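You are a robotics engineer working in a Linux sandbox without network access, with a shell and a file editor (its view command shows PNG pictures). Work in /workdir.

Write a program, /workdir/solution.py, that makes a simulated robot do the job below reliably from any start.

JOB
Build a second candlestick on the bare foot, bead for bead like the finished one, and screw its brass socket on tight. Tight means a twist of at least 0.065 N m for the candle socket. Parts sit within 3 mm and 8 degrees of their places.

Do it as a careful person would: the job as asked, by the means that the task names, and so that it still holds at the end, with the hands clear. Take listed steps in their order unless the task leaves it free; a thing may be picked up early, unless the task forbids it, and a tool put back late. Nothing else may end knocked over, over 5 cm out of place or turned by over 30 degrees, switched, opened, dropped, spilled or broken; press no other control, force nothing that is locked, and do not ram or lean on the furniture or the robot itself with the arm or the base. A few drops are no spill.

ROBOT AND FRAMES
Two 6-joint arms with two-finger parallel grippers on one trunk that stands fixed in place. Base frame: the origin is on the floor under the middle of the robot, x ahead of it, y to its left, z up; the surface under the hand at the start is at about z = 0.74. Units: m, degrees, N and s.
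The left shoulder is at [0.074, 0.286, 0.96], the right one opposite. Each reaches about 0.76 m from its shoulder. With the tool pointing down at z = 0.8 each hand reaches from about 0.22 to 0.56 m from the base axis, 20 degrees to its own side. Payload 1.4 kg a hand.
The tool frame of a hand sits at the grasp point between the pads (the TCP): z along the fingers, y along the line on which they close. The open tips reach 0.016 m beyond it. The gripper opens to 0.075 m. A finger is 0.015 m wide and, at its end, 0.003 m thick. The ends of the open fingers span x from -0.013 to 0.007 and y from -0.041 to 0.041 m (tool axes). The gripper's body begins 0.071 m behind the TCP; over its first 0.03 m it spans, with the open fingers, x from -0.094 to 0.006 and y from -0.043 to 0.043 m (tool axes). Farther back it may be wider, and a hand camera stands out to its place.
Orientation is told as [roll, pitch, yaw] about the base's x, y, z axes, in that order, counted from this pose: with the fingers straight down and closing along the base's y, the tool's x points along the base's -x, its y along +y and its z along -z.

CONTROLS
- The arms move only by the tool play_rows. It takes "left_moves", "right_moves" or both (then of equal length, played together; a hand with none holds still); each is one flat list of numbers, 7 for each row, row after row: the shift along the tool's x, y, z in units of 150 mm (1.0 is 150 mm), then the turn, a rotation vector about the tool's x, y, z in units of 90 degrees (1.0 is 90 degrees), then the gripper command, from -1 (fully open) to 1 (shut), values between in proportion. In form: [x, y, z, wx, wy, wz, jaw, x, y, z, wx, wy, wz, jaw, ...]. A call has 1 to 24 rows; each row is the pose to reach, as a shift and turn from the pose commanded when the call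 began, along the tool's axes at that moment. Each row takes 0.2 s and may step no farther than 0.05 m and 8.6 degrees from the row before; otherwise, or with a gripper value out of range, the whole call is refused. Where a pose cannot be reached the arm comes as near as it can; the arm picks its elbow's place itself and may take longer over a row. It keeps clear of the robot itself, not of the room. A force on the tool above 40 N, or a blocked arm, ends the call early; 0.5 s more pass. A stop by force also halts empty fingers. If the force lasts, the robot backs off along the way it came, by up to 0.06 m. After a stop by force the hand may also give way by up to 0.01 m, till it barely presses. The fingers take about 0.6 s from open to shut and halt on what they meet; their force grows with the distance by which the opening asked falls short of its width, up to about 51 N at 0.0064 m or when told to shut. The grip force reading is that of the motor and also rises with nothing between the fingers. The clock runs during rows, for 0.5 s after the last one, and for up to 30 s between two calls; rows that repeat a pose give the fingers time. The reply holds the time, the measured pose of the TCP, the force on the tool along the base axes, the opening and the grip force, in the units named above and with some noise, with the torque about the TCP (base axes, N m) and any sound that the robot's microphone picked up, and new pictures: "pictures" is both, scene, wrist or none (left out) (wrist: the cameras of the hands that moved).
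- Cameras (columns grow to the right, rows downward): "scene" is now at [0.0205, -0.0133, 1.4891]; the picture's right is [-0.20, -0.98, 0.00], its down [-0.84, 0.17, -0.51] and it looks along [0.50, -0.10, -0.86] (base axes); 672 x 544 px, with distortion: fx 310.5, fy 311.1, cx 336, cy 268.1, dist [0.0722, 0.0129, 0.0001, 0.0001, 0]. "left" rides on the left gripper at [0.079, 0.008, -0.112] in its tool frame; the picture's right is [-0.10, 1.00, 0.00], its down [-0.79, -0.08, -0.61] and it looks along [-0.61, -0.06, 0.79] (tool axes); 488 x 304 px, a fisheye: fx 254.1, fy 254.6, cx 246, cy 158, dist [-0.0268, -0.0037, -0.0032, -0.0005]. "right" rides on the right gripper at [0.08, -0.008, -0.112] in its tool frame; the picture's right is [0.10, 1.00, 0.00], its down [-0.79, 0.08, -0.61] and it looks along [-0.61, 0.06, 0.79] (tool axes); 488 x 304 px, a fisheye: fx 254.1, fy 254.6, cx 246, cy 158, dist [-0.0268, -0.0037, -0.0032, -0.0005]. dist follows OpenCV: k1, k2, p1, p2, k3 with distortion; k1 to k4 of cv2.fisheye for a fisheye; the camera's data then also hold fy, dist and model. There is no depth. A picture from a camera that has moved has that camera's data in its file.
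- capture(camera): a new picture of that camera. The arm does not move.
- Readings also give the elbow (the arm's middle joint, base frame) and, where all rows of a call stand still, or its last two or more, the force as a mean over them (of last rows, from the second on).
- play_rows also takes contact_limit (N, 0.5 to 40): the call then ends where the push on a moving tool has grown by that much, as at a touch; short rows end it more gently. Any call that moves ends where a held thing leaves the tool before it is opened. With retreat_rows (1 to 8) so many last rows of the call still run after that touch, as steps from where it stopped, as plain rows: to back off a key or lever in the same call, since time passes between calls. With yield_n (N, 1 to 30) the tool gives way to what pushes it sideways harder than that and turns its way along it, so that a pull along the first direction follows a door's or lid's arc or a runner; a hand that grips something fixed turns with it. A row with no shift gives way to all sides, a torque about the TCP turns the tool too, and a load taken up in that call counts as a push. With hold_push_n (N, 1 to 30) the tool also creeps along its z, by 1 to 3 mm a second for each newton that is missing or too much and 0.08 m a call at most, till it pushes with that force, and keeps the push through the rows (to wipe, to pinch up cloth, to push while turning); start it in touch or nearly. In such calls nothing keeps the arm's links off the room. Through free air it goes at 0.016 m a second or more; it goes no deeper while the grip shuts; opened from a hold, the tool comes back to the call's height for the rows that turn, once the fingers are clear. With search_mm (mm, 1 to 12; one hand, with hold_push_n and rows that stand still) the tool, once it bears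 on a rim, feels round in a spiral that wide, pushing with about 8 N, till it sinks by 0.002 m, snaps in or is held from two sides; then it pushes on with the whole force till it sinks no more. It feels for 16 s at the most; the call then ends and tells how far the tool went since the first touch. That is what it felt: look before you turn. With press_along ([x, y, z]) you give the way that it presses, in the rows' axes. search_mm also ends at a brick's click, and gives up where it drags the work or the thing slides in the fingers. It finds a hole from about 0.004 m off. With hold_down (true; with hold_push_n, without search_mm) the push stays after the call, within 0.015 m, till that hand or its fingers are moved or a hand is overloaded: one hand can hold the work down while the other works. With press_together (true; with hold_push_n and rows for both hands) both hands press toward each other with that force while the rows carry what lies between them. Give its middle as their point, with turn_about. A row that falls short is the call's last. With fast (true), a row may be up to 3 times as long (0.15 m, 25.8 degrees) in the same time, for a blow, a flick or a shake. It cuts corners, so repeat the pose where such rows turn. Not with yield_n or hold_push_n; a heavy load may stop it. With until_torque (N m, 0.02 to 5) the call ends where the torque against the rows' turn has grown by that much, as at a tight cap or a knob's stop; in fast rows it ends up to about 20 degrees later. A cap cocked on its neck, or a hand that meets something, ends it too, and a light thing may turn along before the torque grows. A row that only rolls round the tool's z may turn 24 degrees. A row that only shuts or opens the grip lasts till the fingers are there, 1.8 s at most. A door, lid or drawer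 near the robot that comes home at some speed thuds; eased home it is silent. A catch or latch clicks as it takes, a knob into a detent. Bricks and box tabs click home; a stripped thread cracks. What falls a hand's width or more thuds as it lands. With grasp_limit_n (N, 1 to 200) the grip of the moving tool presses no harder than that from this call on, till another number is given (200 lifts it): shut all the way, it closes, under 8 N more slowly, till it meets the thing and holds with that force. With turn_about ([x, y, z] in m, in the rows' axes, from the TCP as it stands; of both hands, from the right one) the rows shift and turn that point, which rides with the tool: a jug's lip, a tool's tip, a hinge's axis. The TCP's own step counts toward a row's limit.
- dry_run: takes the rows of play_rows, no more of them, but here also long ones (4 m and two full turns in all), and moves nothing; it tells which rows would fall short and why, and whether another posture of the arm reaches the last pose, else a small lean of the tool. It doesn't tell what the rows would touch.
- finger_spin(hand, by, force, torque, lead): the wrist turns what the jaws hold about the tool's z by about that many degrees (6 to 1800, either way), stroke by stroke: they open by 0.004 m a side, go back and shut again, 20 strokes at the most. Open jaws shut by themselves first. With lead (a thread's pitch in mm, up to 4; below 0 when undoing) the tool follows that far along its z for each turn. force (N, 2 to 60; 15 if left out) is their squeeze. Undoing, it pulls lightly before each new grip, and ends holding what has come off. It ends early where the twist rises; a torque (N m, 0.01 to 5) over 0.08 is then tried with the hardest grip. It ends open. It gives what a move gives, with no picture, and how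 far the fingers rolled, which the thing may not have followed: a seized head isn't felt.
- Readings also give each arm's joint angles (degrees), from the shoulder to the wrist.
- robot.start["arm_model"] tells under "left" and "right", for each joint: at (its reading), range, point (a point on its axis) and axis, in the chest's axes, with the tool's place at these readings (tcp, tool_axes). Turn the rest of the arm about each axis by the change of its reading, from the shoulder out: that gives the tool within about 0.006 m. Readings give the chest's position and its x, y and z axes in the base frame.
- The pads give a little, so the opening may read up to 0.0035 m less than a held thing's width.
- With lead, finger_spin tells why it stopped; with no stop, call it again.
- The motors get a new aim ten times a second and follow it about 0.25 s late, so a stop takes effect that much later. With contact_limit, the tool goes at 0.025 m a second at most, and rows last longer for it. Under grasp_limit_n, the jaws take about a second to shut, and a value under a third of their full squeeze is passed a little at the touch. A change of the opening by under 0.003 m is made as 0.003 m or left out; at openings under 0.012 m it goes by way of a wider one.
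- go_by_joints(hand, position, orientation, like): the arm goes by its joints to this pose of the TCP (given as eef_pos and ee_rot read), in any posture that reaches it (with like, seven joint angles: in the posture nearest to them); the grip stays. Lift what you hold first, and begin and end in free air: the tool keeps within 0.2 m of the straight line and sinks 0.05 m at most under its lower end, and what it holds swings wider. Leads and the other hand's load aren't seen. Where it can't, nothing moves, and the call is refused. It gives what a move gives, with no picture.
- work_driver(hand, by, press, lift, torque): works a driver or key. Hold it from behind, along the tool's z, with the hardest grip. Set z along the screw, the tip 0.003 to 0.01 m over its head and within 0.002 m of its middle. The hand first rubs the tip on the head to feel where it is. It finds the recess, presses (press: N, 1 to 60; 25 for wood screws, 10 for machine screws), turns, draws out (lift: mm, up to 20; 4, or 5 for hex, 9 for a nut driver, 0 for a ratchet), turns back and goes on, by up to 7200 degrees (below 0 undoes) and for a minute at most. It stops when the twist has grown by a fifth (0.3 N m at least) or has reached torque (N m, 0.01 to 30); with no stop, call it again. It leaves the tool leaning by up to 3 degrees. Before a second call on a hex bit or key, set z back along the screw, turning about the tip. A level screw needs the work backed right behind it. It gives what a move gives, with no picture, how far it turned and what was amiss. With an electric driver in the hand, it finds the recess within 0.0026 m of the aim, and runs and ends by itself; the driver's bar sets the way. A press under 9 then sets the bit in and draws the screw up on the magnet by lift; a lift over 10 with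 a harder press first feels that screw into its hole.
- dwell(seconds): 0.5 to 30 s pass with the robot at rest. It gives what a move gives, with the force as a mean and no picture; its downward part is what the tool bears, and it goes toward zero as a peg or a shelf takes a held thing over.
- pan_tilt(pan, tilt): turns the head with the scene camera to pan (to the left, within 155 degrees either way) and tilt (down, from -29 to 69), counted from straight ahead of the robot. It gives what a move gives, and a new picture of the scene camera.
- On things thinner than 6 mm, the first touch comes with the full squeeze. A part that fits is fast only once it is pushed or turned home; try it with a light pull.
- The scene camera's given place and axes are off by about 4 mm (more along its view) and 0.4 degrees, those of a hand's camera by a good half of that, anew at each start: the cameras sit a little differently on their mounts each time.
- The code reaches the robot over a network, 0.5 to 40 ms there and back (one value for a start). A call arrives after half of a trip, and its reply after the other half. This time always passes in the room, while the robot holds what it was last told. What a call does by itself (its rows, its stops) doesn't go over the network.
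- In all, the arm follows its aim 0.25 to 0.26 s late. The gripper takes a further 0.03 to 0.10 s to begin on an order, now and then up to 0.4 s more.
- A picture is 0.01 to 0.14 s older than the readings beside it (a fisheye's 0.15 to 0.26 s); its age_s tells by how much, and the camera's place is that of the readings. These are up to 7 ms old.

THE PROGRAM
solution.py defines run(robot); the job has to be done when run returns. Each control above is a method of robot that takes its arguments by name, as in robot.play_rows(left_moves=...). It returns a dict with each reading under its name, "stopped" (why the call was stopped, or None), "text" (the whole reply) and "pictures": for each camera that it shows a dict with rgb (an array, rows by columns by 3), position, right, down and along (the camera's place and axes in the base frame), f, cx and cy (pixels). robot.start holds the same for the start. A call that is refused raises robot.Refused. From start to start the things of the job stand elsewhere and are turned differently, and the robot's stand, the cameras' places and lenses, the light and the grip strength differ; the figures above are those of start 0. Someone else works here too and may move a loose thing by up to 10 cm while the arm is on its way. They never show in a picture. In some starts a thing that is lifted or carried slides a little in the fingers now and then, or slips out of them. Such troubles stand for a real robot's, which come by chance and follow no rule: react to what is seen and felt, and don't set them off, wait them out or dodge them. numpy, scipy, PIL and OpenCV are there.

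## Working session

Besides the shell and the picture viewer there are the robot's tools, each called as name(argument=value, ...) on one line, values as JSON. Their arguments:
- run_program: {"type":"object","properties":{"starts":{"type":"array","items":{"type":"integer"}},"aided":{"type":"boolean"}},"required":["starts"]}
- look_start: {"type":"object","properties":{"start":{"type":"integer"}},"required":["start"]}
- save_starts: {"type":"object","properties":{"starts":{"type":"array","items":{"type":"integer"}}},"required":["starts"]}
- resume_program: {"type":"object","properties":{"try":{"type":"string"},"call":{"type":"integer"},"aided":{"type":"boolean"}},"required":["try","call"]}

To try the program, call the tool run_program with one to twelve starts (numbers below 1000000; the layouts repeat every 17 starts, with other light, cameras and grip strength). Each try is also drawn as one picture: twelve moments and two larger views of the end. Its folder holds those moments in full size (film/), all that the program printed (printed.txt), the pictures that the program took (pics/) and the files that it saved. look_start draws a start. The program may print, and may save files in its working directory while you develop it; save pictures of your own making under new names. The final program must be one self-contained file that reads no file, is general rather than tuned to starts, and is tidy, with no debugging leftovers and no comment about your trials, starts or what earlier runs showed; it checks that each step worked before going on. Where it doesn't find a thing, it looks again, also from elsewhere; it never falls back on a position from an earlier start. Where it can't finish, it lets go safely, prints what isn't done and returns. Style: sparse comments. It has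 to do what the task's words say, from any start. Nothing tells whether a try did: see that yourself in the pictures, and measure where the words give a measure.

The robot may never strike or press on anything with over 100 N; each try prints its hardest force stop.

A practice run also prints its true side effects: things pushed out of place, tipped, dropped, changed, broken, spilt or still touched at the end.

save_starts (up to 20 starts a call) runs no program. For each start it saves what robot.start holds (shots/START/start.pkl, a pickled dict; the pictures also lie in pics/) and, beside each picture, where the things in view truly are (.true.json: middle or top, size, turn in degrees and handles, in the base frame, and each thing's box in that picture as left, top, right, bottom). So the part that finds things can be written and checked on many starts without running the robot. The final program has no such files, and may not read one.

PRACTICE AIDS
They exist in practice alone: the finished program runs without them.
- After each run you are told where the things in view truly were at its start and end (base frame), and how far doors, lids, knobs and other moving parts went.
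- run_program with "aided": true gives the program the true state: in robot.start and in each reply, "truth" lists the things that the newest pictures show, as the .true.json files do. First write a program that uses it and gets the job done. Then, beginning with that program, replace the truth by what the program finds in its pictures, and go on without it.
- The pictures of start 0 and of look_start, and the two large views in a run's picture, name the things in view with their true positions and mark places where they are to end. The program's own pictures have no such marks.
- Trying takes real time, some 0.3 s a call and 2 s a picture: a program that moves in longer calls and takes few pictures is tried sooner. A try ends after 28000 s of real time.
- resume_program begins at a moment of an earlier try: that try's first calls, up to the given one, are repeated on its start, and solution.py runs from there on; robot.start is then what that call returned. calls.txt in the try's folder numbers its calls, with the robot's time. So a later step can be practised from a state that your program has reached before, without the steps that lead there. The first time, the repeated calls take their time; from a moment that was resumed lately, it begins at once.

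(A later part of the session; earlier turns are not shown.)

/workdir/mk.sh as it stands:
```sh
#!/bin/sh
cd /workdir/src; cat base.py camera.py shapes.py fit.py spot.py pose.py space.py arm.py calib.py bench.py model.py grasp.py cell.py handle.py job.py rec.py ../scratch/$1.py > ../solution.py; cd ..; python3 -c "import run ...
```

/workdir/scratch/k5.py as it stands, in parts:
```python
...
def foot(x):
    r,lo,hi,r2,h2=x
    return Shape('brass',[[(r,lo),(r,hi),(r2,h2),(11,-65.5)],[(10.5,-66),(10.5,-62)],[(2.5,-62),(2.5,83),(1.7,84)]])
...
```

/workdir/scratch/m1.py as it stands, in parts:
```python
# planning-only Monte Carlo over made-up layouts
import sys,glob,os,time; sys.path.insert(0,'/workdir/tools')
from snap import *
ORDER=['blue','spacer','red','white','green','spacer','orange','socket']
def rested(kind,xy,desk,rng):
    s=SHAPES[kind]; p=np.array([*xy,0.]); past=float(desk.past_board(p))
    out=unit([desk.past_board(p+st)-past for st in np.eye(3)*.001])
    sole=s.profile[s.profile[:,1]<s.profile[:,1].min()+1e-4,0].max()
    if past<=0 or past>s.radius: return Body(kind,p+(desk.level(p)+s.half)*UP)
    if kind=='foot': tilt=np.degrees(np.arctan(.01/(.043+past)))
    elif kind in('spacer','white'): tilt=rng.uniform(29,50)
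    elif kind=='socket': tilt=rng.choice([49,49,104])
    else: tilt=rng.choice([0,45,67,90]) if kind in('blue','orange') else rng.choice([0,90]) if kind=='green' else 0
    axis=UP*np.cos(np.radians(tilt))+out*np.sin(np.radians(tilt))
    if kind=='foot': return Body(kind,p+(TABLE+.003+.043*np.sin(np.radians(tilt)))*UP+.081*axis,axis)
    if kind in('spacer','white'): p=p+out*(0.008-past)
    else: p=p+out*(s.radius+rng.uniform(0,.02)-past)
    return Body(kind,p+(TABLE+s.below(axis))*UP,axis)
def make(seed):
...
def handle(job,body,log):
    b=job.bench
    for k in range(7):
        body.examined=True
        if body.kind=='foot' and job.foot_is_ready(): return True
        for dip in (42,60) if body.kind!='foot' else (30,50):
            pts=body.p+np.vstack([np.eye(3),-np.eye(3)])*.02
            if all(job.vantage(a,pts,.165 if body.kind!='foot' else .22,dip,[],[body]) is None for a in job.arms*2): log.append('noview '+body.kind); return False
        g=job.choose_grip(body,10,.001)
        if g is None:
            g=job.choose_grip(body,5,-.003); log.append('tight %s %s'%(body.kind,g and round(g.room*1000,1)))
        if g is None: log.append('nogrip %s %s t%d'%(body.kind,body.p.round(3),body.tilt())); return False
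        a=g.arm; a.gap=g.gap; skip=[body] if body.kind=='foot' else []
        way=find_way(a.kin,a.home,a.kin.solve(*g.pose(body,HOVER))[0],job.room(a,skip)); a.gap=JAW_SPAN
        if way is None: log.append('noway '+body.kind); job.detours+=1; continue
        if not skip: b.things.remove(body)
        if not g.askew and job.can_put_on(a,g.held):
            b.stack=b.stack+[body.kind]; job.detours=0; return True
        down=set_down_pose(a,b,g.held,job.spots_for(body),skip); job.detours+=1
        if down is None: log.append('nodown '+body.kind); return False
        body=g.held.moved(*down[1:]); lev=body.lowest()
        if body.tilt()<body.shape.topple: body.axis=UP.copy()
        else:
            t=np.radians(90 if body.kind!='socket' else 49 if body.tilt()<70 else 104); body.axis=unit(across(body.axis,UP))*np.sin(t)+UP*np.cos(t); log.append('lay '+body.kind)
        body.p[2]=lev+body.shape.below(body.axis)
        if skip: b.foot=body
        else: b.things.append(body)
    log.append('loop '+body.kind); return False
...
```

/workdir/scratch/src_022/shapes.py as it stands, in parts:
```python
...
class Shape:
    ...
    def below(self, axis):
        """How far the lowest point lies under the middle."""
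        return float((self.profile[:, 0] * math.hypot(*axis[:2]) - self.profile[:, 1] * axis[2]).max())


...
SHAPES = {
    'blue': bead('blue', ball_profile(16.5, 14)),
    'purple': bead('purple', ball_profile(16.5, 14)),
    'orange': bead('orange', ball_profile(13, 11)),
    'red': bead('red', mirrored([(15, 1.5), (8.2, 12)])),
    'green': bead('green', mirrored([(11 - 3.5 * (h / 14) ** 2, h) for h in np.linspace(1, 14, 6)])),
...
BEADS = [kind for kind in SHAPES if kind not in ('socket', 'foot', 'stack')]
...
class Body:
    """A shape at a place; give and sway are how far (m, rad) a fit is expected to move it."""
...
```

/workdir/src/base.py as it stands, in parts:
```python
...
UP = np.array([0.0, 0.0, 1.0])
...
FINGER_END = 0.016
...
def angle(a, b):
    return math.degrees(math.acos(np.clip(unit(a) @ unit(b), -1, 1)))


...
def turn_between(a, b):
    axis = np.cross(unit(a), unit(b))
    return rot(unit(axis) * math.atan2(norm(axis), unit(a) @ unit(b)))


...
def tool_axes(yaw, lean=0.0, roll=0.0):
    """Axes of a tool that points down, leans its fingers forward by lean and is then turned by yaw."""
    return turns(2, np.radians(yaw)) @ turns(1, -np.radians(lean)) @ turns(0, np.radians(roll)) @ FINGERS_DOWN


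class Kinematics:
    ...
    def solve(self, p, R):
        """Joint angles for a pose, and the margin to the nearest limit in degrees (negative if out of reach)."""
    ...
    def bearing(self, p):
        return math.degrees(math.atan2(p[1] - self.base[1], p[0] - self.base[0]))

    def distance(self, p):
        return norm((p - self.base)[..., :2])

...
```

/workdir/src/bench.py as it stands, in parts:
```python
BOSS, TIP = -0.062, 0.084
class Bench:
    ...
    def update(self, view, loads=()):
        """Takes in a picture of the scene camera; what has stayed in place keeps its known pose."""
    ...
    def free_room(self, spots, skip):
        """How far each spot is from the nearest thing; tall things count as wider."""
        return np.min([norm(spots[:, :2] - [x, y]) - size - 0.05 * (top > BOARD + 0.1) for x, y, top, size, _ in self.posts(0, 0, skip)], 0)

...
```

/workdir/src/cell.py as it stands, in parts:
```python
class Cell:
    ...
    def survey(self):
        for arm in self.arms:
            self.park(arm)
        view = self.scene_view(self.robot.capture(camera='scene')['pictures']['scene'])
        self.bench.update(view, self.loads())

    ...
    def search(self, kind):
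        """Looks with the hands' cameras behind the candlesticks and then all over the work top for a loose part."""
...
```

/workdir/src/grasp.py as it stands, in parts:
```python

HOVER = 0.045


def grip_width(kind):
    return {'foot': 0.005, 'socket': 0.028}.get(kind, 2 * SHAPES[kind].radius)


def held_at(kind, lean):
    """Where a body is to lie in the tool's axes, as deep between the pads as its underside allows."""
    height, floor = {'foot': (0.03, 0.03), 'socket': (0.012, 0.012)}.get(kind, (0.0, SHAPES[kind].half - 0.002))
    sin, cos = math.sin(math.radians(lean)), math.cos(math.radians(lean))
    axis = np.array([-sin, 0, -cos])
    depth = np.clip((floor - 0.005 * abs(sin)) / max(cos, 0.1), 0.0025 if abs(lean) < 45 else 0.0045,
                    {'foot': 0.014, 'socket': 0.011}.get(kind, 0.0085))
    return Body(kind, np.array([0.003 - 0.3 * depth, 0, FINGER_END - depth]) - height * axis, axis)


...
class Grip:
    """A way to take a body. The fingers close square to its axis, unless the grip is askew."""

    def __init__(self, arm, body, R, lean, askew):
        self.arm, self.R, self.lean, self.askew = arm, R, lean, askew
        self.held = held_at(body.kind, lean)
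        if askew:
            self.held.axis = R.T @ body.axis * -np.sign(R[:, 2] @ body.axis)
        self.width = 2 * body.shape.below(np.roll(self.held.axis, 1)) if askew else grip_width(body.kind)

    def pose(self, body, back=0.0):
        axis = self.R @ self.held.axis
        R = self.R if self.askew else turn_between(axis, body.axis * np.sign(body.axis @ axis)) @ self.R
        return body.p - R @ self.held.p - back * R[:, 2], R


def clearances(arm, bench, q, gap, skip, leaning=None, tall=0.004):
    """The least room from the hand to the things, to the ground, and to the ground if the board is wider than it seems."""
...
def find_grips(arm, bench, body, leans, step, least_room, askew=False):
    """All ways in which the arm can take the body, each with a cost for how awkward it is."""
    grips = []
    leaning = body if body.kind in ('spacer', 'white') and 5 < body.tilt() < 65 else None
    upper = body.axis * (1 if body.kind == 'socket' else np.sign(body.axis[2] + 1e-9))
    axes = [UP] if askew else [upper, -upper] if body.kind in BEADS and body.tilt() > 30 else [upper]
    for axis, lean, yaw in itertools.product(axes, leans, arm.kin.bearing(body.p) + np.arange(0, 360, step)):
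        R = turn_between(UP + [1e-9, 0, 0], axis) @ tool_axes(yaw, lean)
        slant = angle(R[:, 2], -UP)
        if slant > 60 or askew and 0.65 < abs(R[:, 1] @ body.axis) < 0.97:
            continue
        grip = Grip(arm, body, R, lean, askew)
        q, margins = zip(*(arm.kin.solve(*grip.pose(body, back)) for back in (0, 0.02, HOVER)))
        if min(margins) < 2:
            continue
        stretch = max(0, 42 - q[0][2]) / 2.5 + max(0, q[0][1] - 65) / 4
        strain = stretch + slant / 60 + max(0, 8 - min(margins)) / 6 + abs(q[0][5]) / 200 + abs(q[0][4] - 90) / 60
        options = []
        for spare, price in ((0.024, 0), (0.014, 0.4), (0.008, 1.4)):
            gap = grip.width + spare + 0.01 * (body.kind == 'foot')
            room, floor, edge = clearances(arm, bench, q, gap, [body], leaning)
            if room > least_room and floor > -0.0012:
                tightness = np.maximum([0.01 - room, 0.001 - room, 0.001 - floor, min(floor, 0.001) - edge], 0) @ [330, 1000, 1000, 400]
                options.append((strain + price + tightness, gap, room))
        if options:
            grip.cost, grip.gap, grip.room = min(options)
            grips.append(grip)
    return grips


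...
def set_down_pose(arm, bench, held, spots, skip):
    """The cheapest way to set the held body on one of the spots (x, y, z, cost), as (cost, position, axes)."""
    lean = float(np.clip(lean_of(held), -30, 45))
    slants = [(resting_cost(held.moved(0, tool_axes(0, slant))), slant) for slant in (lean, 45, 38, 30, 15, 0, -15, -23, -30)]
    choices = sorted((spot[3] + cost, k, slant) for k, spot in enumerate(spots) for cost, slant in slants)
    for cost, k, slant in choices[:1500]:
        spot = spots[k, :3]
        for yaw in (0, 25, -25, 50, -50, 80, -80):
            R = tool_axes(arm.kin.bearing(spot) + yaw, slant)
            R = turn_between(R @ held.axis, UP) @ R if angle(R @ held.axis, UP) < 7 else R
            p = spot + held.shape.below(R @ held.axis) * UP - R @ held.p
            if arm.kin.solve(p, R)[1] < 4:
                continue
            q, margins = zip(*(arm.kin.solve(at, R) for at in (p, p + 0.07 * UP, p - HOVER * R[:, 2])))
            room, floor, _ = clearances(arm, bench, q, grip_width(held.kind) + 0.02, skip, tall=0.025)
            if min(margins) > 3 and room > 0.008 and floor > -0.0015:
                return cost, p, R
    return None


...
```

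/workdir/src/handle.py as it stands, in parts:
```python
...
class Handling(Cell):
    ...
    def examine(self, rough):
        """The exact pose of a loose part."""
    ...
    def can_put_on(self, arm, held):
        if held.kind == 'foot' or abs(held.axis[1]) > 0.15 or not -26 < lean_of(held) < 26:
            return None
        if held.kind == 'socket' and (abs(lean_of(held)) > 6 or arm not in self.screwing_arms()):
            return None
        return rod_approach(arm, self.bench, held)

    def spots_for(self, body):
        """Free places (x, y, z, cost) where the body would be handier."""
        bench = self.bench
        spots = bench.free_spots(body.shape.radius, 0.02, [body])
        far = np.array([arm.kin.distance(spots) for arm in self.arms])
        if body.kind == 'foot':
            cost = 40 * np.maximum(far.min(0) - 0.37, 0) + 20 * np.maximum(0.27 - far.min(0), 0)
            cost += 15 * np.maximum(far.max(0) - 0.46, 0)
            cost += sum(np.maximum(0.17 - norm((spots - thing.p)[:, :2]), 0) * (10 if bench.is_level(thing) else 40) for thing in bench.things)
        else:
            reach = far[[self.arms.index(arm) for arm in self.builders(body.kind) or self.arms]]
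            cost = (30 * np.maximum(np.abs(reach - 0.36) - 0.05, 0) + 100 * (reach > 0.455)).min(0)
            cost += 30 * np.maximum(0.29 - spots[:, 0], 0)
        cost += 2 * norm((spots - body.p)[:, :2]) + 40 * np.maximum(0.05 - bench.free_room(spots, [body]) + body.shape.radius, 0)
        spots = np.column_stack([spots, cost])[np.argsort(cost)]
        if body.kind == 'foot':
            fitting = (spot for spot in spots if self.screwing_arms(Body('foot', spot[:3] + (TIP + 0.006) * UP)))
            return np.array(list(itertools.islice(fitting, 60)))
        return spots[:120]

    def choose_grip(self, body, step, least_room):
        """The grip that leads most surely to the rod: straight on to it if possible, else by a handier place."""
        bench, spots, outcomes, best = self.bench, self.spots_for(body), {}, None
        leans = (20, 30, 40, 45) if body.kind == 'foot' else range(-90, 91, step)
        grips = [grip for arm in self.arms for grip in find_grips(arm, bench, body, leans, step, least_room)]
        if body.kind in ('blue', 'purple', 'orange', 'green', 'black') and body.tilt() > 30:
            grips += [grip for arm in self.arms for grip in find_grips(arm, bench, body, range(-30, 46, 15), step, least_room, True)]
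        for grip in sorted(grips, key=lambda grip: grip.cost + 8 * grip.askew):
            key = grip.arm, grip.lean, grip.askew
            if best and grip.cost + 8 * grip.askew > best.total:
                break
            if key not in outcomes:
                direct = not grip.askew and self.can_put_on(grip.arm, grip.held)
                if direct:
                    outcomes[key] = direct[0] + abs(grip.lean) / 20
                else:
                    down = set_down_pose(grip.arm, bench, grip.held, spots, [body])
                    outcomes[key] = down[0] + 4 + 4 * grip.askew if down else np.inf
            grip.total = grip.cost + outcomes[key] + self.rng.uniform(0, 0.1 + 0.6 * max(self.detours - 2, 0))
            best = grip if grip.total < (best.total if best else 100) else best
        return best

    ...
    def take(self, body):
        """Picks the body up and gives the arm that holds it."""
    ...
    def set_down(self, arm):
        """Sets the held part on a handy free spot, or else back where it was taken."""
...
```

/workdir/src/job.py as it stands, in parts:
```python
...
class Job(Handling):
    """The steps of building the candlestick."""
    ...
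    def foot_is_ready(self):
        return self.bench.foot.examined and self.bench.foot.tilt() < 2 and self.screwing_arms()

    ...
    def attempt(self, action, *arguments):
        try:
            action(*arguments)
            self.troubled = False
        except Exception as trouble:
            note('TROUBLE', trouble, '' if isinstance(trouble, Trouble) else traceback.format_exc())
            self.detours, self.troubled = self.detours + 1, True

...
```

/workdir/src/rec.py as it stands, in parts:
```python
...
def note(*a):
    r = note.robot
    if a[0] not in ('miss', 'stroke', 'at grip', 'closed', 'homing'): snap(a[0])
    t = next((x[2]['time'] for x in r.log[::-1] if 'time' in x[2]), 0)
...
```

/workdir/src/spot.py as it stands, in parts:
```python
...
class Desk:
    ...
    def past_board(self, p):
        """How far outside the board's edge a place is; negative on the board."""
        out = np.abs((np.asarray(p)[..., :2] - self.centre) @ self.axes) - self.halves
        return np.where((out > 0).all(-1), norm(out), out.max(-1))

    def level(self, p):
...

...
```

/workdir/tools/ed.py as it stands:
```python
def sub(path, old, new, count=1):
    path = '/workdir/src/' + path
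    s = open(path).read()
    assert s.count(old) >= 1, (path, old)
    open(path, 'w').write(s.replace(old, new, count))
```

```bash
cd /workdir; cp -r src scratch/src_035; python3 - <<'E'
import sys; sys.path.insert(0,'/workdir/tools')
from ed import sub
sub('grasp.py','''def grip_width(kind):
    return {'foot': 0.005, 'socket': 0.028}.get(kind, 2 * SHAPES[kind].radius)


def held_at(kind, lean):
    """Where a body is to lie in the tool's axes, as deep between the pads as its underside allows."""
    height, floor = {'foot': (0.03, 0.03), 'socket': (0.012, 0.012)}.get(kind, (0.0, SHAPES[kind].half - 0.002))
    sin, cos = math.sin(math.radians(lean)), math.cos(math.radians(lean))
    axis = np.array([-sin, 0, -cos])
    depth = np.clip((floor - 0.005 * abs(sin)) / max(cos, 0.1), 0.0025 if abs(lean) < 45 else 0.0045,
                    {'foot': 0.014, 'socket': 0.011}.get(kind, 0.0085))
    return Body(kind, np.array([0.003 - 0.3 * depth, 0, FINGER_END - depth]) - height * axis, axis)
''','''# where a part is taken: its width there, the height over its middle, the room below, and how far the fingertips may reach past
HOLDS = {kind: (2 * SHAPES[kind].radius, 0.0, SHAPES[kind].half - 0.002, 0.0085) for kind in BEADS}
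HOLDS.update(foot=(0.005, 0.03, 0.03, 0.014), socket=(0.028, 0.012, 0.012, 0.011), nut=(0.017, 0.015, 0.005, 0.0085))


def grip_width(part):
    return HOLDS[part][0]


def held_at(part, lean):
    """Where a body is to lie in the tool's axes, as deep between the pads as its underside allows."""
    _, height, floor, deepest = HOLDS[part]
    sin, cos = math.sin(math.radians(lean)), math.cos(math.radians(lean))
    axis = np.array([-sin, 0, -cos])
    depth = np.clip((floor - 0.005 * abs(sin)) / max(cos, 0.1), 0.0025 if abs(lean) < 45 else 0.0045, deepest)
    p = np.array([0.003 - 0.3 * depth, 0, FINGER_END - depth]) - height * axis
    return Body('socket', p, -axis) if part == 'nut' else Body(part, p, axis)
''')
sub('grasp.py','HOVER = 0.045\n\n\n','HOVER = 0.045\n\n')
sub('grasp.py','''    def __init__(self, arm, body, R, lean, askew):
        self.arm, self.R, self.lean, self.askew = arm, R, lean, askew
        self.held = held_at(body.kind, lean)
''','''    def __init__(self, arm, body, part, R, lean, askew):
        self.arm, self.part, self.R, self.lean, self.askew = arm, part, R, lean, askew
        self.held = held_at(part, lean)
''')
sub('grasp.py','if askew else grip_width(body.kind)','if askew else grip_width(part)')
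sub('grasp.py','''    axes = [UP] if askew else [upper, -upper] if body.kind in BEADS and body.tilt() > 30 else [upper]
    for axis, lean, yaw in itertools.product(axes, leans, arm.kin.bearing(body.p) + np.arange(0, 360, step)):
        R = turn_between(UP + [1e-9, 0, 0], axis) @ tool_axes(yaw, lean)
        slant = angle(R[:, 2], -UP)
        if slant > 60 or askew and 0.65 < abs(R[:, 1] @ body.axis) < 0.97:
            continue
        grip = Grip(arm, body, R, lean, askew)
''','''    ends = [(body.kind, UP if askew else upper)]
    if body.tilt() > 30 and not askew:
        ends.append(('nut' if body.kind == 'socket' else body.kind, -upper))
    for (part, axis), lean, yaw in itertools.product(ends, leans, arm.kin.bearing(body.p) + np.arange(0, 360, step)):
        R = turn_between(UP + [1e-9, 0, 0], axis) @ tool_axes(yaw, lean)
        slant = angle(R[:, 2], -UP)
        if slant > 60 or part == 'nut' and abs(lean) > 50 or askew and 0.65 < abs(R[:, 1] @ body.axis) < 0.97:
            continue
        grip = Grip(arm, body, part, R, lean, askew)
''')
sub('grasp.py','''abs(q[0][4] - 90) / 60
        options''','''abs(q[0][4] - 90) / 60 + 4 * (part == 'nut')
        options''')
sub('grasp.py',"if room > least_room and floor > -0.0012:","if room > least_room and floor > min(least_room, -0.0012):")
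sub('handle.py',"key = grip.arm, grip.lean, grip.askew","key = grip.arm, grip.part, grip.lean, grip.askew")
E
./mk.sh e14
cat > scratch/m5.py <<'E'
# dropped sockets in all attitudes
import sys; sys.path.insert(0,'/workdir/scratch')
from m1 import *
for seed in range(int(sys.argv[1]),int(sys.argv[2])):
    job=make(seed); b=job.bench; rng=np.random.default_rng(seed); log=[]; t0=time.time()
    b.things=[x for x in b.things if x.kind in('purple','black')]
    b.foot=Body('foot',job.spots_for(b.foot)[0][:3]+TIP*UP); b.foot.examined=True; b.stack=ORDER[:-1]
    while True:
        p=np.array([*(b.desk.centre+rng.uniform([-.17,-.33],[.13,.3])),0])
        if b.free_room(p[None],[])[0]>.02 and .22<p[0]<.6 and abs(b.desk.past_board(p))>.025: break
    tilt=np.radians(rng.choice([104,104,180])); yaw=rng.uniform(0,6.28); ax=np.array([np.sin(tilt)*np.cos(yaw),np.sin(tilt)*np.sin(yaw),np.cos(tilt)])
    body=Body('socket',p+(b.desk.level(p)+SHAPES['socket'].below(ax))*UP,ax); b.things.append(body)
    ok=handle(job,body,log); print(seed,'ok' if ok else 'FAIL',round(time.time()-t0),p[:2].round(2),round(np.degrees(tilt)),round(np.degrees(yaw)),log,flush=True)
E
sed -i "s/log.append('lay '+body.kind)/log.append('lay %s %d' % (g.part, g.held.moved(*down[1:]).tilt()))/" scratch/m1.py
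export OMP_NUM_THREADS=1 OPENBLAS_NUM_THREADS=1; (timeout 300 python3 scratch/m5.py 0 1000 > scratch/m1a.txt 2>&1 &); timeout 300 python3 scratch/m5.py 1000 2000 > scratch/m1b.txt 2>&1; sleep 2; cat scratch/m1a.txt scratch/m1b.txt | awk '{print $2}' | sort | uniq -c; cat scratch/m1a.txt scratch/m1b.txt | cut -c1-180
```

```text
      9 FAIL
    106 ok
0 ok 7 [ 0.48 -0.22] 104 6 ['lay nut 85', 'lay socket 60']
1 ok 4 [0.31 0.32] 104 152 ['lay socket 60']
2 ok 4 [ 0.46 -0.32] 104 262 ['lay socket 35']
3 ok 7 [ 0.43 -0.03] 104 156 ['lay socket 50']
4 ok 4 [ 0.53 -0.11] 104 63 ['lay nut 85', 'lay socket 34']
5 ok 8 [ 0.48 -0.12] 180 138 ['lay nut 110', 'lay socket 60']
6 FAIL 6 [ 0.47 -0.17] 180 44 ['lay nut 135', 'lay nut 85', 'lay nut 85', 'lay nut 85', 'lay nut 85', 'lay nut 85', 'lay nut 105', 'loop socket']
7 ok 3 [ 0.52 -0.14] 104 314 ['lay socket 45']
8 ok 4 [0.33 0.35] 104 284 ['lay socket 59']
9 ok 4 [ 0.48 -0.34] 180 299 ['lay nut 100', 'lay socket 60']
10 ok 4 [ 0.6  -0.18] 180 271 ['lay nut 100', 'lay socket 45']
11 ok 5 [ 0.23 -0.04] 104 10 ['lay socket 45']
12 ok 4 [0.24 0.31] 104 314 ['lay socket 45']
13 FAIL 8 [ 0.58 -0.13] 104 341 ['lay nut 85', 'lay nut 85', 'lay nut 85', 'lay nut 85', 'lay nut 85', 'lay nut 85', 'lay nut 85', 'loop socket']
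14 FAIL 10 [ 0.58 -0.14] 104 309 ['lay nut 85', 'lay nut 85', 'lay nut 85', 'lay nut 85', 'lay nut 85', 'lay nut 85', 'lay nut 85', 'loop socket']
15 ok 3 [ 0.4  -0.27] 104 53 ['lay socket 45']
16 ok 7 [ 0.45 -0.09] 180 125 ['lay nut 100', 'lay socket 45']
17 ok 4 [ 0.5  -0.17] 104 139 ['lay socket 34']
18 ok 7 [0.37 0.14] 180 30 ['lay nut 100', 'lay socket 60']
19 ok 3 [ 0.33 -0.24] 104 258 ['lay socket 34']
20 ok 4 [ 0.26 -0.03] 104 26 ['lay socket 45']
21 ok 4 [0.55 0.05] 104 32 ['lay nut 95', 'lay socket 34']
22 ok 5 [0.27 0.01] 104 355 ['lay socket 45']
23 ok 8 [0.51 0.08] 104 41 ['lay nut 85', 'lay socket 45']
24 ok 4 [ 0.49 -0.31] 180 295 ['lay nut 100', 'lay socket 35']
25 ok 3 [ 0.25 -0.43] 104 132 ['lay socket 60']
26 ok 2 [ 0.41 -0.24] 104 256 ['lay socket 60']
27 ok 5 [ 0.51 -0.18] 180 116 ['lay nut 135', 'lay socket 45']
28 ok 3 [ 0.56 -0.27] 104 119 ['lay socket 50']
29 ok 4 [ 0.34 -0.18] 104 7 ['lay socket 34']
30 ok 10 [0.24 0.01] 104 312 ['tight socket 1.5', 'lay socket 45']
31 FAIL 10 [ 0.54 -0.12] 104 14 ['lay nut 85', 'lay nut 85', 'lay nut 85', 'lay nut 85', 'lay nut 85', 'lay nut 85', 'lay nut 85', 'loop socket']
32 ok 6 [0.41 0.27] 180 242 ['lay nut 115', 'lay socket 24']
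33 FAIL 10 [0.39 0.02] 180 91 ['lay nut 100', 'lay nut 100', 'lay nut 100', 'lay nut 100', 'lay nut 100', 'lay nut 85', 'lay socket 45', 'loop socket']
34 ok 5 [0.33 0.32] 104 244 ['lay socket 34']
35 ok 5 [ 0.34 -0.07] 180 341 ['lay nut 100', 'lay socket 50']
36 ok 7 [0.29 0.11] 180 228 ['lay nut 115', 'lay socket 34']
37 ok 5 [0.52 0.09] 104 253 ['tight socket -1.1', 'lay socket 24']
38 ok 2 [ 0.41 -0.23] 104 228 ['lay socket 39']
39 ok 7 [ 0.42 -0.  ] 180 110 ['lay nut 100', 'lay socket 60']
40 ok 6 [ 0.59 -0.28] 104 332 ['lay nut 85', 'lay socket 60']
41 ok 3 [0.39 0.21] 104 126 ['lay socket 39']
42 ok 3 [ 0.55 -0.08] 104 251 ['lay socket 39']
43 ok 3 [ 0.49 -0.4 ] 104 302 ['lay socket 45']
44 FAIL 4 [ 0.23 -0.23] 104 349 ['tight socket None', 'nogrip socket [ 0.23  -0.226  0.759] t104']
45 ok 3 [ 0.45 -0.01] 104 292 ['lay socket 34']
46 ok 2 [ 0.58 -0.38] 104 278 ['lay socket 60']
47 ok 4 [ 0.46 -0.2 ] 104 285 ['lay socket 45']
48 ok 11 [0.36 0.04] 180 250 ['lay nut 100', 'lay socket 60']
49 ok 3 [0.35 0.04] 104 224 []
50 ok 8 [0.48 0.32] 180 233 ['lay nut 125', 'lay socket 34']
51 ok 5 [ 0.58 -0.24] 104 264 ['lay socket 45']
52 ok 4 [0.47 0.02] 104 2 ['lay nut 85', 'lay socket 35']
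53 ok 5 [ 0.28 -0.26] 104 248 ['lay socket 34']
54 ok 7 [0.24 0.02] 180 164 ['lay nut 125', 'lay socket 45']
55 ok 7 [0.48 0.18] 104 341 ['lay nut 85', 'lay socket 45']
56 ok 3 [ 0.53 -0.42] 180 261 ['lay nut 100', 'lay socket 50']
57 ok 3 [ 0.51 -0.06] 180 122 ['lay nut 100', 'lay socket 60']
1000 ok 8 [0.43 0.05] 180 73 ['lay nut 100', 'lay socket 34']
1001 ok 3 [ 0.47 -0.42] 104 309 ['lay socket 45']
1002 FAIL 15 [ 0.47 -0.13] 180 200 ['lay nut 135', 'lay nut 85', 'lay nut 85', 'lay nut 85', 'lay nut 85', 'lay nut 85', 'lay nut 85', 'loop socket']
1003 ok 7 [ 0.31 -0.01] 104 254 ['lay socket 60']
1004 ok 2 [ 0.36 -0.27] 104 177 ['lay socket 50']
1005 ok 11 [0.44 0.33] 104 179 ['lay socket 89', 'lay socket 45']
1006 ok 7 [0.34 0.04] 180 85 ['lay nut 100', 'lay socket 60']
1007 ok 6 [ 0.38 -0.18] 104 322 ['lay socket 34']
1008 ok 3 [0.27 0.32] 104 304 ['lay socket 45']
1009 ok 8 [0.43 0.01] 180 179 ['lay nut 135', 'lay socket 34']
1010 ok 7 [0.46 0.27] 180 268 ['lay nut 125', 'lay socket 34']
1011 ok 3 [ 0.29 -0.29] 104 143 ['lay socket 60']
1012 ok 3 [ 0.45 -0.17] 104 231 ['lay socket 59']
1013 ok 3 [ 0.56 -0.37] 180 161 ['lay nut 100', 'lay socket 39']
1014 ok 10 [0.38 0.03] 180 357 ['lay nut 100', 'lay nut 100', 'lay nut 100', 'lay nut 85', 'lay socket 29']
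1015 ok 5 [0.35 0.05] 104 33 ['lay socket 60']
1016 ok 5 [0.32 0.01] 104 174 ['lay socket 45']
1017 ok 4 [ 0.37 -0.04] 104 169 ['lay socket 60']
1018 ok 4 [ 0.46 -0.07] 180 293 ['lay nut 100', 'lay socket 60']
1019 ok 5 [ 0.37 -0.32] 104 319 ['lay socket 34']
1020 ok 3 [ 0.45 -0.21] 104 254 ['lay socket 29']
1021 ok 5 [ 0.45 -0.05] 104 265 ['lay socket 60']
1022 ok 6 [ 0.41 -0.04] 104 270 ['lay socket 35']
1023 ok 4 [ 0.48 -0.12] 104 96 ['lay socket 45']
1024 ok 4 [ 0.42 -0.36] 180 292 ['lay nut 100', 'lay socket 34']
1025 FAIL 7 [0.57 0.07] 104 93 ['lay nut 85', 'lay nut 85', 'lay nut 85', 'lay nut 85', 'lay nut 85', 'lay nut 85', 'lay nut 95', 'loop socket']
1026 ok 5 [ 0.26 -0.31] 180 177 ['lay nut 95', 'lay socket 34']
1027 ok 5 [ 0.34 -0.33] 180 357 ['lay nut 115', 'lay socket 35']
1028 ok 6 [ 0.57 -0.13] 180 65 ['lay nut 100', 'lay socket 34']
1029 ok 6 [ 0.34 -0.18] 180 176 ['lay nut 115', 'lay socket 45']
1030 ok 4 [ 0.29 -0.41] 180 207 ['lay nut 105', 'lay socket 34']
1031 ok 3 [ 0.56 -0.27] 180 56 ['lay nut 100', 'lay socket 60']
1032 ok 4 [ 0.52 -0.17] 180 89 ['lay nut 100', 'lay socket 45']
1033 ok 9 [ 0.51 -0.11] 180 76 ['lay nut 100', 'lay socket 45']
1034 ok 3 [0.38 0.18] 104 51 ['lay socket 34']
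1035 ok 4 [ 0.39 -0.37] 180 176 ['lay nut 115', 'lay socket 34']
1036 ok 3 [0.26 0.2 ] 104 356 ['lay socket 45']
1037 ok 6 [0.51 0.25] 104 344 ['lay nut 85', 'lay socket 50']
1038 ok 5 [ 0.47 -0.2 ] 104 112 ['lay socket 39']
1039 ok 4 [ 0.56 -0.04] 104 223 ['lay socket 29']
1040 ok 6 [0.54 0.12] 180 299 ['lay nut 100', 'lay socket 60']
1041 ok 2 [ 0.54 -0.05] 104 253 ['lay socket 29']
1042 ok 7 [0.4  0.01] 180 5 ['lay nut 100', 'lay socket 60']
1043 ok 9 [0.32 0.13] 180 212 ['lay nut 100', 'lay socket 50']
1044 ok 7 [ 0.4  -0.14] 104 104 ['lay socket 60']
1045 ok 2 [ 0.59 -0.19] 104 201 ['lay socket 39']
1046 ok 6 [ 0.38 -0.  ] 104 152 ['lay socket 34']
1047 ok 7 [ 0.37 -0.  ] 180 97 ['lay nut 100', 'lay socket 60']
1048 ok 4 [ 0.32 -0.4 ] 180 120 ['lay nut 115', 'lay socket 34']
1049 ok 4 [ 0.35 -0.01] 104 331 ['lay socket 45']
1050 ok 3 [ 0.56 -0.33] 104 280 ['lay socket 45']
1051 ok 3 [ 0.55 -0.27] 104 68 ['lay socket 45']
1052 ok 2 [ 0.38 -0.35] 104 89 ['lay socket 60']
1053 ok 3 [ 0.58 -0.19] 104 50 ['lay nut 85', 'lay socket 34']
1054 FAIL 8 [0.32 0.16] 104 57 ['lay nut 85', 'lay nut 85', 'lay nut 85', 'lay nut 85', 'lay nut 85', 'lay nut 85', 'lay nut 85', 'loop socket']
1055 ok 4 [ 0.5  -0.16] 180 133 ['lay nut 100', 'lay socket 60']
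1056 ok 4 [ 0.48 -0.04] 180 284 ['lay nut 110', 'lay socket 60']
```

```bash
cd /workdir; python3 - <<'E'
import sys; sys.path.insert(0,'/workdir/tools')
from ed import sub
sub('grasp.py',"+ 4 * (part == 'nut')","+ 15 * (part == 'nut')")
E
./mk.sh e14; export OMP_NUM_THREADS=1 OPENBLAS_NUM_THREADS=1; (for s in 6 13 14 31 33; do python3 scratch/m5.py $s $((s+1)); done > scratch/m1a.txt 2>&1 &); for s in 1002 1014 1025 1054 44; do python3 scratch/m5.py $s $((s+1)); done; sleep 8; cat scratch/m1a.txt
```

```text
1002 FAIL 14 [ 0.47 -0.13] 180 200 ['lay nut 135', 'lay nut 85', 'lay nut 85', 'lay nut 85', 'lay nut 85', 'lay nut 85', 'lay nut 85', 'loop socket']
1014 ok 9 [0.38 0.03] 180 357 ['lay nut 100', 'lay nut 100', 'lay nut 100', 'lay nut 85', 'lay socket 29']
1025 FAIL 7 [0.57 0.07] 104 93 ['lay nut 85', 'lay nut 85', 'lay nut 85', 'lay nut 85', 'lay nut 85', 'lay nut 85', 'lay nut 95', 'loop socket']
1054 ok 10 [0.32 0.16] 104 57 ['lay nut 85', 'lay socket 119', 'lay socket 34']
44 FAIL 3 [ 0.23 -0.23] 104 349 ['tight socket None', 'nogrip socket [ 0.23  -0.226  0.759] t104']
6 FAIL 5 [ 0.47 -0.17] 180 44 ['lay nut 135', 'lay nut 85', 'lay nut 85', 'lay nut 85', 'lay nut 85', 'lay nut 85', 'lay nut 105', 'loop socket']
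13 FAIL 7 [ 0.58 -0.13] 104 341 ['lay nut 85', 'lay nut 85', 'lay nut 85', 'lay nut 85', 'lay nut 85', 'lay nut 85', 'lay nut 85', 'loop socket']
14 FAIL 10 [ 0.58 -0.14] 104 309 ['lay nut 85', 'lay nut 85', 'lay nut 85', 'lay nut 85', 'lay nut 85', 'lay nut 85', 'lay nut 85', 'loop socket']
31 FAIL 10 [ 0.54 -0.12] 104 14 ['lay nut 85', 'lay nut 85', 'lay nut 85', 'lay nut 85', 'lay nut 85', 'lay nut 85', 'lay nut 85', 'loop socket']
33 FAIL 9 [0.39 0.02] 180 91 ['lay nut 100', 'lay nut 100', 'lay nut 100', 'lay nut 100', 'lay nut 100', 'lay nut 85', 'lay socket 45', 'loop socket']
```

```bash
cd /workdir; python3 - <<'E'
import sys; sys.path.insert(0,'/workdir/tools')
from ed import sub
sub('grasp.py','''    for cost, k, slant in choices[:1500]:
        spot = spots[k, :3]
        for yaw in (0, 25, -25, 50, -50, 80, -80):
''','''    # a socket that is held by its nut is laid crosswise, so that its cup can be reached next
    yaws = (80, -80, 65, -65) if held.kind == 'socket' and held.axis[2] > 0.5 else (0, 25, -25, 50, -50, 80, -80)
    for cost, k, slant in choices[:1500]:
        spot = spots[k, :3]
        for yaw in yaws:
''')
E
./mk.sh e14; export OMP_NUM_THREADS=1 OPENBLAS_NUM_THREADS=1; (timeout 400 python3 scratch/m5.py 0 1000 > scratch/m1a.txt 2>&1 &); timeout 400 python3 scratch/m5.py 1000 2000 > scratch/m1b.txt 2>&1; sleep 2; cat scratch/m1a.txt scratch/m1b.txt | awk '{print $2}' | sort | uniq -c; cat scratch/m1a.txt scratch/m1b.txt | grep -E "FAIL|lay.*lay.*lay" | cut -c1-180; cat scratch/m1a.txt scratch/m1b.txt | grep -oE "lay nut [0-9]+" | sort | uniq -c
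```

```text
      8 FAIL
    139 ok
33 FAIL 10 [0.39 0.02] 180 91 ['lay nut 100', 'lay nut 100', 'lay nut 100', 'lay nut 100', 'lay nut 100', 'lay nut 85', 'lay socket 39', 'loop socket']
44 FAIL 4 [ 0.23 -0.23] 104 349 ['tight socket None', 'nogrip socket [ 0.23  -0.226  0.759] t104']
50 FAIL 14 [0.48 0.32] 180 233 ['tight socket None', 'nogrip socket [0.484 0.317 0.759] t180']
55 FAIL 8 [0.48 0.18] 104 341 ['lay nut 85', 'lay nut 85', 'lay nut 85', 'lay nut 85', 'lay nut 85', 'lay nut 85', 'lay nut 85', 'loop socket']
1010 FAIL 14 [0.46 0.27] 180 268 ['tight socket None', 'nogrip socket [0.463 0.274 0.759] t180']
1014 ok 12 [0.38 0.03] 180 357 ['lay nut 100', 'lay nut 100', 'lay nut 100', 'lay nut 85', 'lay socket 29']
1053 FAIL 6 [ 0.58 -0.19] 104 50 ['tight socket None', 'nogrip socket [ 0.584 -0.188  0.769] t104']
1070 FAIL 7 [0.28 0.34] 180 230 ['lay nut 105', 'lay nut 85', 'lay nut 85', 'lay nut 85', 'lay nut 85', 'lay nut 85', 'lay nut 85', 'loop socket']
1071 FAIL 4 [ 0.25 -0.06] 104 164 ['tight socket None', 'nogrip socket [ 0.251 -0.057  0.759] t104']
     41 lay nut 100
      5 lay nut 105
      4 lay nut 110
      5 lay nut 115
      1 lay nut 120
      1 lay nut 125
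      2 lay nut 135
      1 lay nut 145
     26 lay nut 85
      1 lay nut 95
```

```bash
cd /workdir; python3 - <<'E'
import sys; sys.path.insert(0,'/workdir/tools')
from ed import sub
sub('grasp.py','''    yaws = (80, -80, 65, -65) if held.kind == 'socket' and held.axis[2] > 0.5 else (0, 25, -25, 50, -50, 80, -80)
''','''    yaws = sorted((0, 25, -25, 50, -50, 80, -80), key=abs, reverse=bool(held.kind == 'socket' and held.axis[2] > 0.5))
''')
sub('handle.py','''        spots = np.column_stack([spots, cost])[np.argsort(cost)]
''','''        cost += self.whim(len(spots))
        spots = np.column_stack([spots, cost])[np.argsort(cost)]
''')
sub('handle.py','''self.rng.uniform(0, 0.1 + 0.6 * max(self.detours - 2, 0))''','''self.whim()''')
sub('handle.py','''    def spots_for(self, body):''','''    def whim(self, count=None):
        """A random addition to a cost; it grows with the detours, so that a poor choice is not made again and again."""
        return self.rng.uniform(0, 0.1 + 0.6 * max(self.detours - 2, 0), count)

    def spots_for(self, body):''')
E
sed -i 's/for k in range(7):/for k in range(14):/' scratch/m1.py
./mk.sh e14; export OMP_NUM_THREADS=1 OPENBLAS_NUM_THREADS=1; (timeout 400 python3 scratch/m5.py 0 1000 > scratch/m1a.txt 2>&1 &); timeout 400 python3 scratch/m5.py 1000 2000 > scratch/m1b.txt 2>&1; sleep 2; cat scratch/m1a.txt scratch/m1b.txt | awk '{print $2}' | sort | uniq -c; cat scratch/m1a.txt scratch/m1b.txt | grep -E "FAIL|lay.*lay.*lay" | sed 's/lay //g' | cut -c1-220
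```

```text
      2 FAIL
    160 ok
18 ok 7 [0.37 0.14] 180 30 ['nut 100', 'nut 85', 'socket 60']
33 ok 9 [0.39 0.02] 180 91 ['nut 100', 'nut 100', 'nut 100', 'nut 85', 'socket 50']
44 FAIL 4 [ 0.23 -0.23] 104 349 ['tight socket None', 'nogrip socket [ 0.23  -0.226  0.759] t104']
55 ok 10 [0.48 0.18] 104 341 ['nut 85', 'nut 85', 'nut 85', 'nut 85', 'nut 85', 'nut 85', 'nut 85', 'nut 100', 'socket 50']
1014 ok 9 [0.38 0.03] 180 357 ['nut 100', 'nut 100', 'nut 100', 'nut 85', 'socket 29']
1037 ok 14 [0.51 0.25] 104 344 ['nut 85', 'nut 85', 'nut 85', 'nut 85', 'nut 85', 'nut 85', 'nut 85', 'socket 45']
1071 FAIL 4 [ 0.25 -0.06] 104 164 ['tight socket None', 'nogrip socket [ 0.251 -0.057  0.759] t104']
```

```bash
cd /workdir; sed -i 's/rng.choice(\[49,49,104\])/rng.choice([49,49,49,49,49,104])/' scratch/m1.py; export OMP_NUM_THREADS=1 OPENBLAS_NUM_THREADS=1; (timeout 1700 python3 scratch/m1.py 0 1000 > scratch/m1a.txt 2>&1 &); timeout 1700 python3 scratch/m1.py 1000 2000 > scratch/m1b.txt 2>&1; sleep 2; cat scratch/m1a.txt scratch/m1b.txt | awk '{print $2}' | sort | uniq -c; grep -hE 'FAIL|tight|noway|lay.*lay.*lay' scratch/m1a.txt scratch/m1b.txt | cut -c1-200
```

```text
Still running in the background as job /tmp/bash_jobs.1000/ce93eb3a4671 (pid 9953).
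```

```bash
cd /workdir; cat > scratch/e15.py <<'E'


def experiment(robot):
    global resting_cost, find_grips
    job = note.job = Job(robot)
    while job.wanted is None or not job.foot_is_ready():
        job.attempt(job.step)
    usual, plain = resting_cost, find_grips
    def grips(*a):
        found = plain(*a)
        for g in found: g.cost -= 15 * (g.part == 'nut')
        return found
    resting_cost, find_grips = (lambda body: (180 - body.tilt()) / 10), grips
    job.can_put_on = lambda *a: None
    def once(goal):
        job.survey()
        for arm in job.arms:
            if arm.held: return job.set_down(arm)
        body = job.examine(job.search('socket')[0])
        if body.tilt() > goal:
            once.done = True
            return
        arm = job.take(body)
        if job.can_put_on(arm, arm.held): once.done = True
        job.set_down(arm)
    once.done = False
    for _ in range(6):
        job.detours = 0
        if not once.done: job.attempt(once, 165)
    note('FLIPPED', once.done); print('flipped', once.done)
    resting_cost, find_grips, once.done, job.detours = usual, plain, False, 0
    del job.can_put_on
    for _ in range(10):
        if not once.done: job.attempt(once, 999)
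    print('ready', once.done, job.detours)
    job.survey()
E
sleep 500; cat scratch/m1a.txt scratch/m1b.txt | awk '{print $2}' | sort | uniq -c; grep -hE 'FAIL|tight|noway|lay.*lay.*lay' scratch/m1a.txt scratch/m1b.txt | cut -c1-200
```

```text
      5 FAIL
    188 ok
5 ok 20 ['lay green 89', 'lay nut 85', 'lay socket 34']
10 FAIL 4 ['tight blue None', 'nogrip blue [0.645 0.11  0.754] t0']
15 ok 22 ['tight spacer -1.5']
25 ok 25 ['tight green 10.3', 'lay orange 85']
28 ok 13 ['tight white 8.0', 'lay socket 45']
47 ok 20 ['tight green 7.8']
69 ok 25 ['lay blue 85', 'lay blue 90', 'lay blue 90']
92 ok 16 ['tight spacer 1.8']
1001 ok 14 ['tight orange 8.3']
1004 ok 22 ['tight socket 5.9', 'lay socket 45']
1013 ok 14 ['tight blue 5.8']
1020 ok 14 ['tight green 1.1']
1040 FAIL 13 ['tight orange None', 'nogrip orange [0.619 0.212 0.753] t67']
1041 ok 15 ['tight orange 3.4']
1052 ok 17 ['lay green 85', 'lay nut 85', 'lay socket 34']
1055 FAIL 6 ['tight red None', 'nogrip red [0.616 0.08  0.752] t0']
1058 ok 27 ['tight spacer 6.8']
1078 FAIL 5 ['tight red None', 'nogrip red [0.64  0.044 0.752] t0']
1084 FAIL 9 ['tight red None', 'nogrip red [0.618 0.065 0.752] t0']
1089 ok 28 ['lay blue 87', 'tight spacer 0.5']
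```

```bash
cd /workdir; ./mk.sh e15; cat > scratch/m4.py <<'E'
import sys; sys.path.insert(0,'/workdir/scratch')
from m1 import *
import collections
for seed,kind in ((10,'blue'),(1040,'orange'),(1055,'red'),(1078,'red'),(1084,'red')):
    job=make(seed); b=job.bench
    b.foot=Body('foot',[.3,-.42,.824]); b.foot.examined=True
    b.things=[x for x in b.things if x.kind in ORDER[ORDER.index(kind):]+['purple','black']]
    body=[x for x in b.things if x.kind==kind][0]
    print(seed,kind,body.p,'model',b.model.p,'past',b.desk.past_board(body.p).round(3))
    for arm in job.arms:
      for roll in (0,-15,15,-30,30):
        C=collections.Counter(); best=(-1,)
        for lean in range(-60,61,5):
            for yaw in arm.kin.bearing(body.p)+np.arange(0,360,5):
                R=tool_axes(yaw,lean,roll)
                g=Grip(arm,body,kind,R,lean,True)
                q,m=zip(*(arm.kin.solve(*g.pose(body,back)) for back in (0,.02,HOVER)))
                if min(m)<2: continue
                room,floor,edge=clearances(arm,b,q,2*body.shape.radius+.008,[body])
                C['room' if room<-.003 else 'floor' if floor<-.003 else 'ok']+=1; best=max(best,(min(room,floor),room,floor,lean,yaw-arm.kin.bearing(body.p)))
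        if C: print('  ',arm.side,roll,round(arm.kin.distance(body.p),3),dict(C),np.round(best,4))
E
python3 scratch/m4.py
```

```text
10 blue [0.645 0.11  0.754] model [0.561 0.126 0.834] past 0.028
   left 0 0.608 {'room': 150} [ -0.013  -0.013  -0.007  55.    300.   ]
   left -15 0.608 {'room': 192, 'floor': 2} [ -0.007  -0.007   0.001  50.    325.   ]
   left 15 0.608 {'room': 197} [-0.02  -0.02  -0.001 30.     0.   ]
   left -30 0.608 {'room': 324, 'floor': 3} [ -0.005   0.001  -0.005  50.    340.   ]
   left 30 0.608 {'room': 328} [ -0.02   -0.02   -0.005  25.    340.   ]
   right -15 0.724 {'room': 1} [-0.036 -0.036 -0.025 60.    20.   ]
   right 15 0.724 {'room': 1} [ -0.031  -0.031  -0.025  60.    340.   ]
   right -30 0.724 {'room': 7} [-0.031 -0.031 -0.029 60.    50.   ]
   right 30 0.724 {'room': 7} [ -0.029  -0.024  -0.029  60.    325.   ]
1040 orange [0.619 0.212 0.753] model [0.541 0.217 0.834] past 0.023
   left 0 0.56 {'room': 297, 'floor': 2, 'ok': 2} [ -0.003  -0.001  -0.003 -30.    110.   ]
   left -15 0.56 {'room': 391, 'floor': 3, 'ok': 1} [ -0.001  -0.001  -0.001  50.    310.   ]
   left 15 0.56 {'room': 393} [-0.008 -0.008 -0.    20.     5.   ]
   left -30 0.56 {'room': 407, 'floor': 15, 'ok': 2} [ -0.002   0.002  -0.002  45.    335.   ]
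   left 30 0.56 {'room': 422, 'floor': 1} [ -0.004   0.     -0.004  15.    345.   ]
1055 red [0.616 0.08  0.752] model [0.539 0.105 0.834] past 0.022
   left 0 0.592 {'room': 184} [ -0.012  -0.012  -0.003 -30.    120.   ]
   left -15 0.592 {'room': 274} [ -0.008  -0.008  -0.004 -20.     95.   ]
   left 15 0.592 {'room': 274} [ -0.013  -0.013  -0.009 -25.    265.   ]
   left -30 0.592 {'room': 361, 'floor': 2} [-0.007 -0.007 -0.007 20.    20.   ]
   left 30 0.592 {'room': 361} [ -0.011  -0.011  -0.007  20.    340.   ]
   right 0 0.682 {'room': 37} [-0.015 -0.015 -0.006 50.    20.   ]
   right -15 0.682 {'room': 43} [-0.022 -0.02  -0.022 55.    40.   ]
   right 15 0.682 {'room': 36, 'floor': 7} [-0.009 -0.002 -0.009 50.     0.   ]
   right -30 0.682 {'room': 70} [-0.023 -0.022 -0.023 55.    75.   ]
   right 30 0.682 {'room': 65, 'floor': 8} [ -0.011  -0.011  -0.005  45.    340.   ]
1078 red [0.64  0.044 0.752] model [0.573 0.111 0.834] past 0.016
   left 0 0.627 {'room': 105, 'floor': 5} [-0.005 -0.005 -0.002 45.    45.   ]
   left -15 0.627 {'room': 137, 'floor': 1} [-0.013 -0.013 -0.009 50.    75.   ]
   left 15 0.627 {'room': 137, 'floor': 2} [-0.009 -0.007 -0.009 50.    30.   ]
   left -30 0.627 {'room': 280} [-0.02  -0.02  -0.017 50.    95.   ]
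   left 30 0.627 {'room': 284} [ -0.009  -0.009  -0.006  25.    330.   ]
   right 0 0.685 {'floor': 17, 'room': 17} [-0.006  0.002 -0.006 50.     5.   ]
   right -15 0.685 {'room': 36, 'floor': 2} [-0.009 -0.005 -0.009 50.    30.   ]
   right 15 0.685 {'floor': 20, 'room': 18} [ -0.009   0.001  -0.009  50.    340.   ]
   right -30 0.685 {'room': 65} [-0.011 -0.011 -0.005 40.    70.   ]
   right 30 0.685 {'room': 42, 'floor': 19} [ -0.005  -0.004  -0.005  45.    325.   ]
1084 red [0.618 0.065 0.752] model [0.544 0.1   0.834] past 0.018
   left 0 0.599 {'room': 168} [ -0.015  -0.015  -0.015 -35.    120.   ]
   left -15 0.599 {'room': 235} [ -0.013  -0.013  -0.01  -30.    100.   ]
   left 15 0.599 {'room': 237} [ -0.015  -0.015  -0.003  25.    350.   ]
   left -30 0.599 {'room': 350} [-0.012 -0.012 -0.007 20.    25.   ]
   left 30 0.599 {'room': 351} [ -0.01   -0.01   -0.007  20.    335.   ]
   right 0 0.677 {'room': 37, 'floor': 4} [-0.009 -0.009 -0.006 50.    25.   ]
   right -15 0.677 {'room': 50, 'floor': 1} [-0.018 -0.018 -0.009 50.    45.   ]
   right 15 0.677 {'room': 48, 'floor': 3} [ -0.009  -0.006  -0.009  50.    355.   ]
   right -30 0.677 {'room': 89} [-0.016 -0.013 -0.016 50.    80.   ]
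   right 30 0.677 {'room': 80, 'floor': 3} [ -0.007  -0.007  -0.005  45.    340.   ]
```

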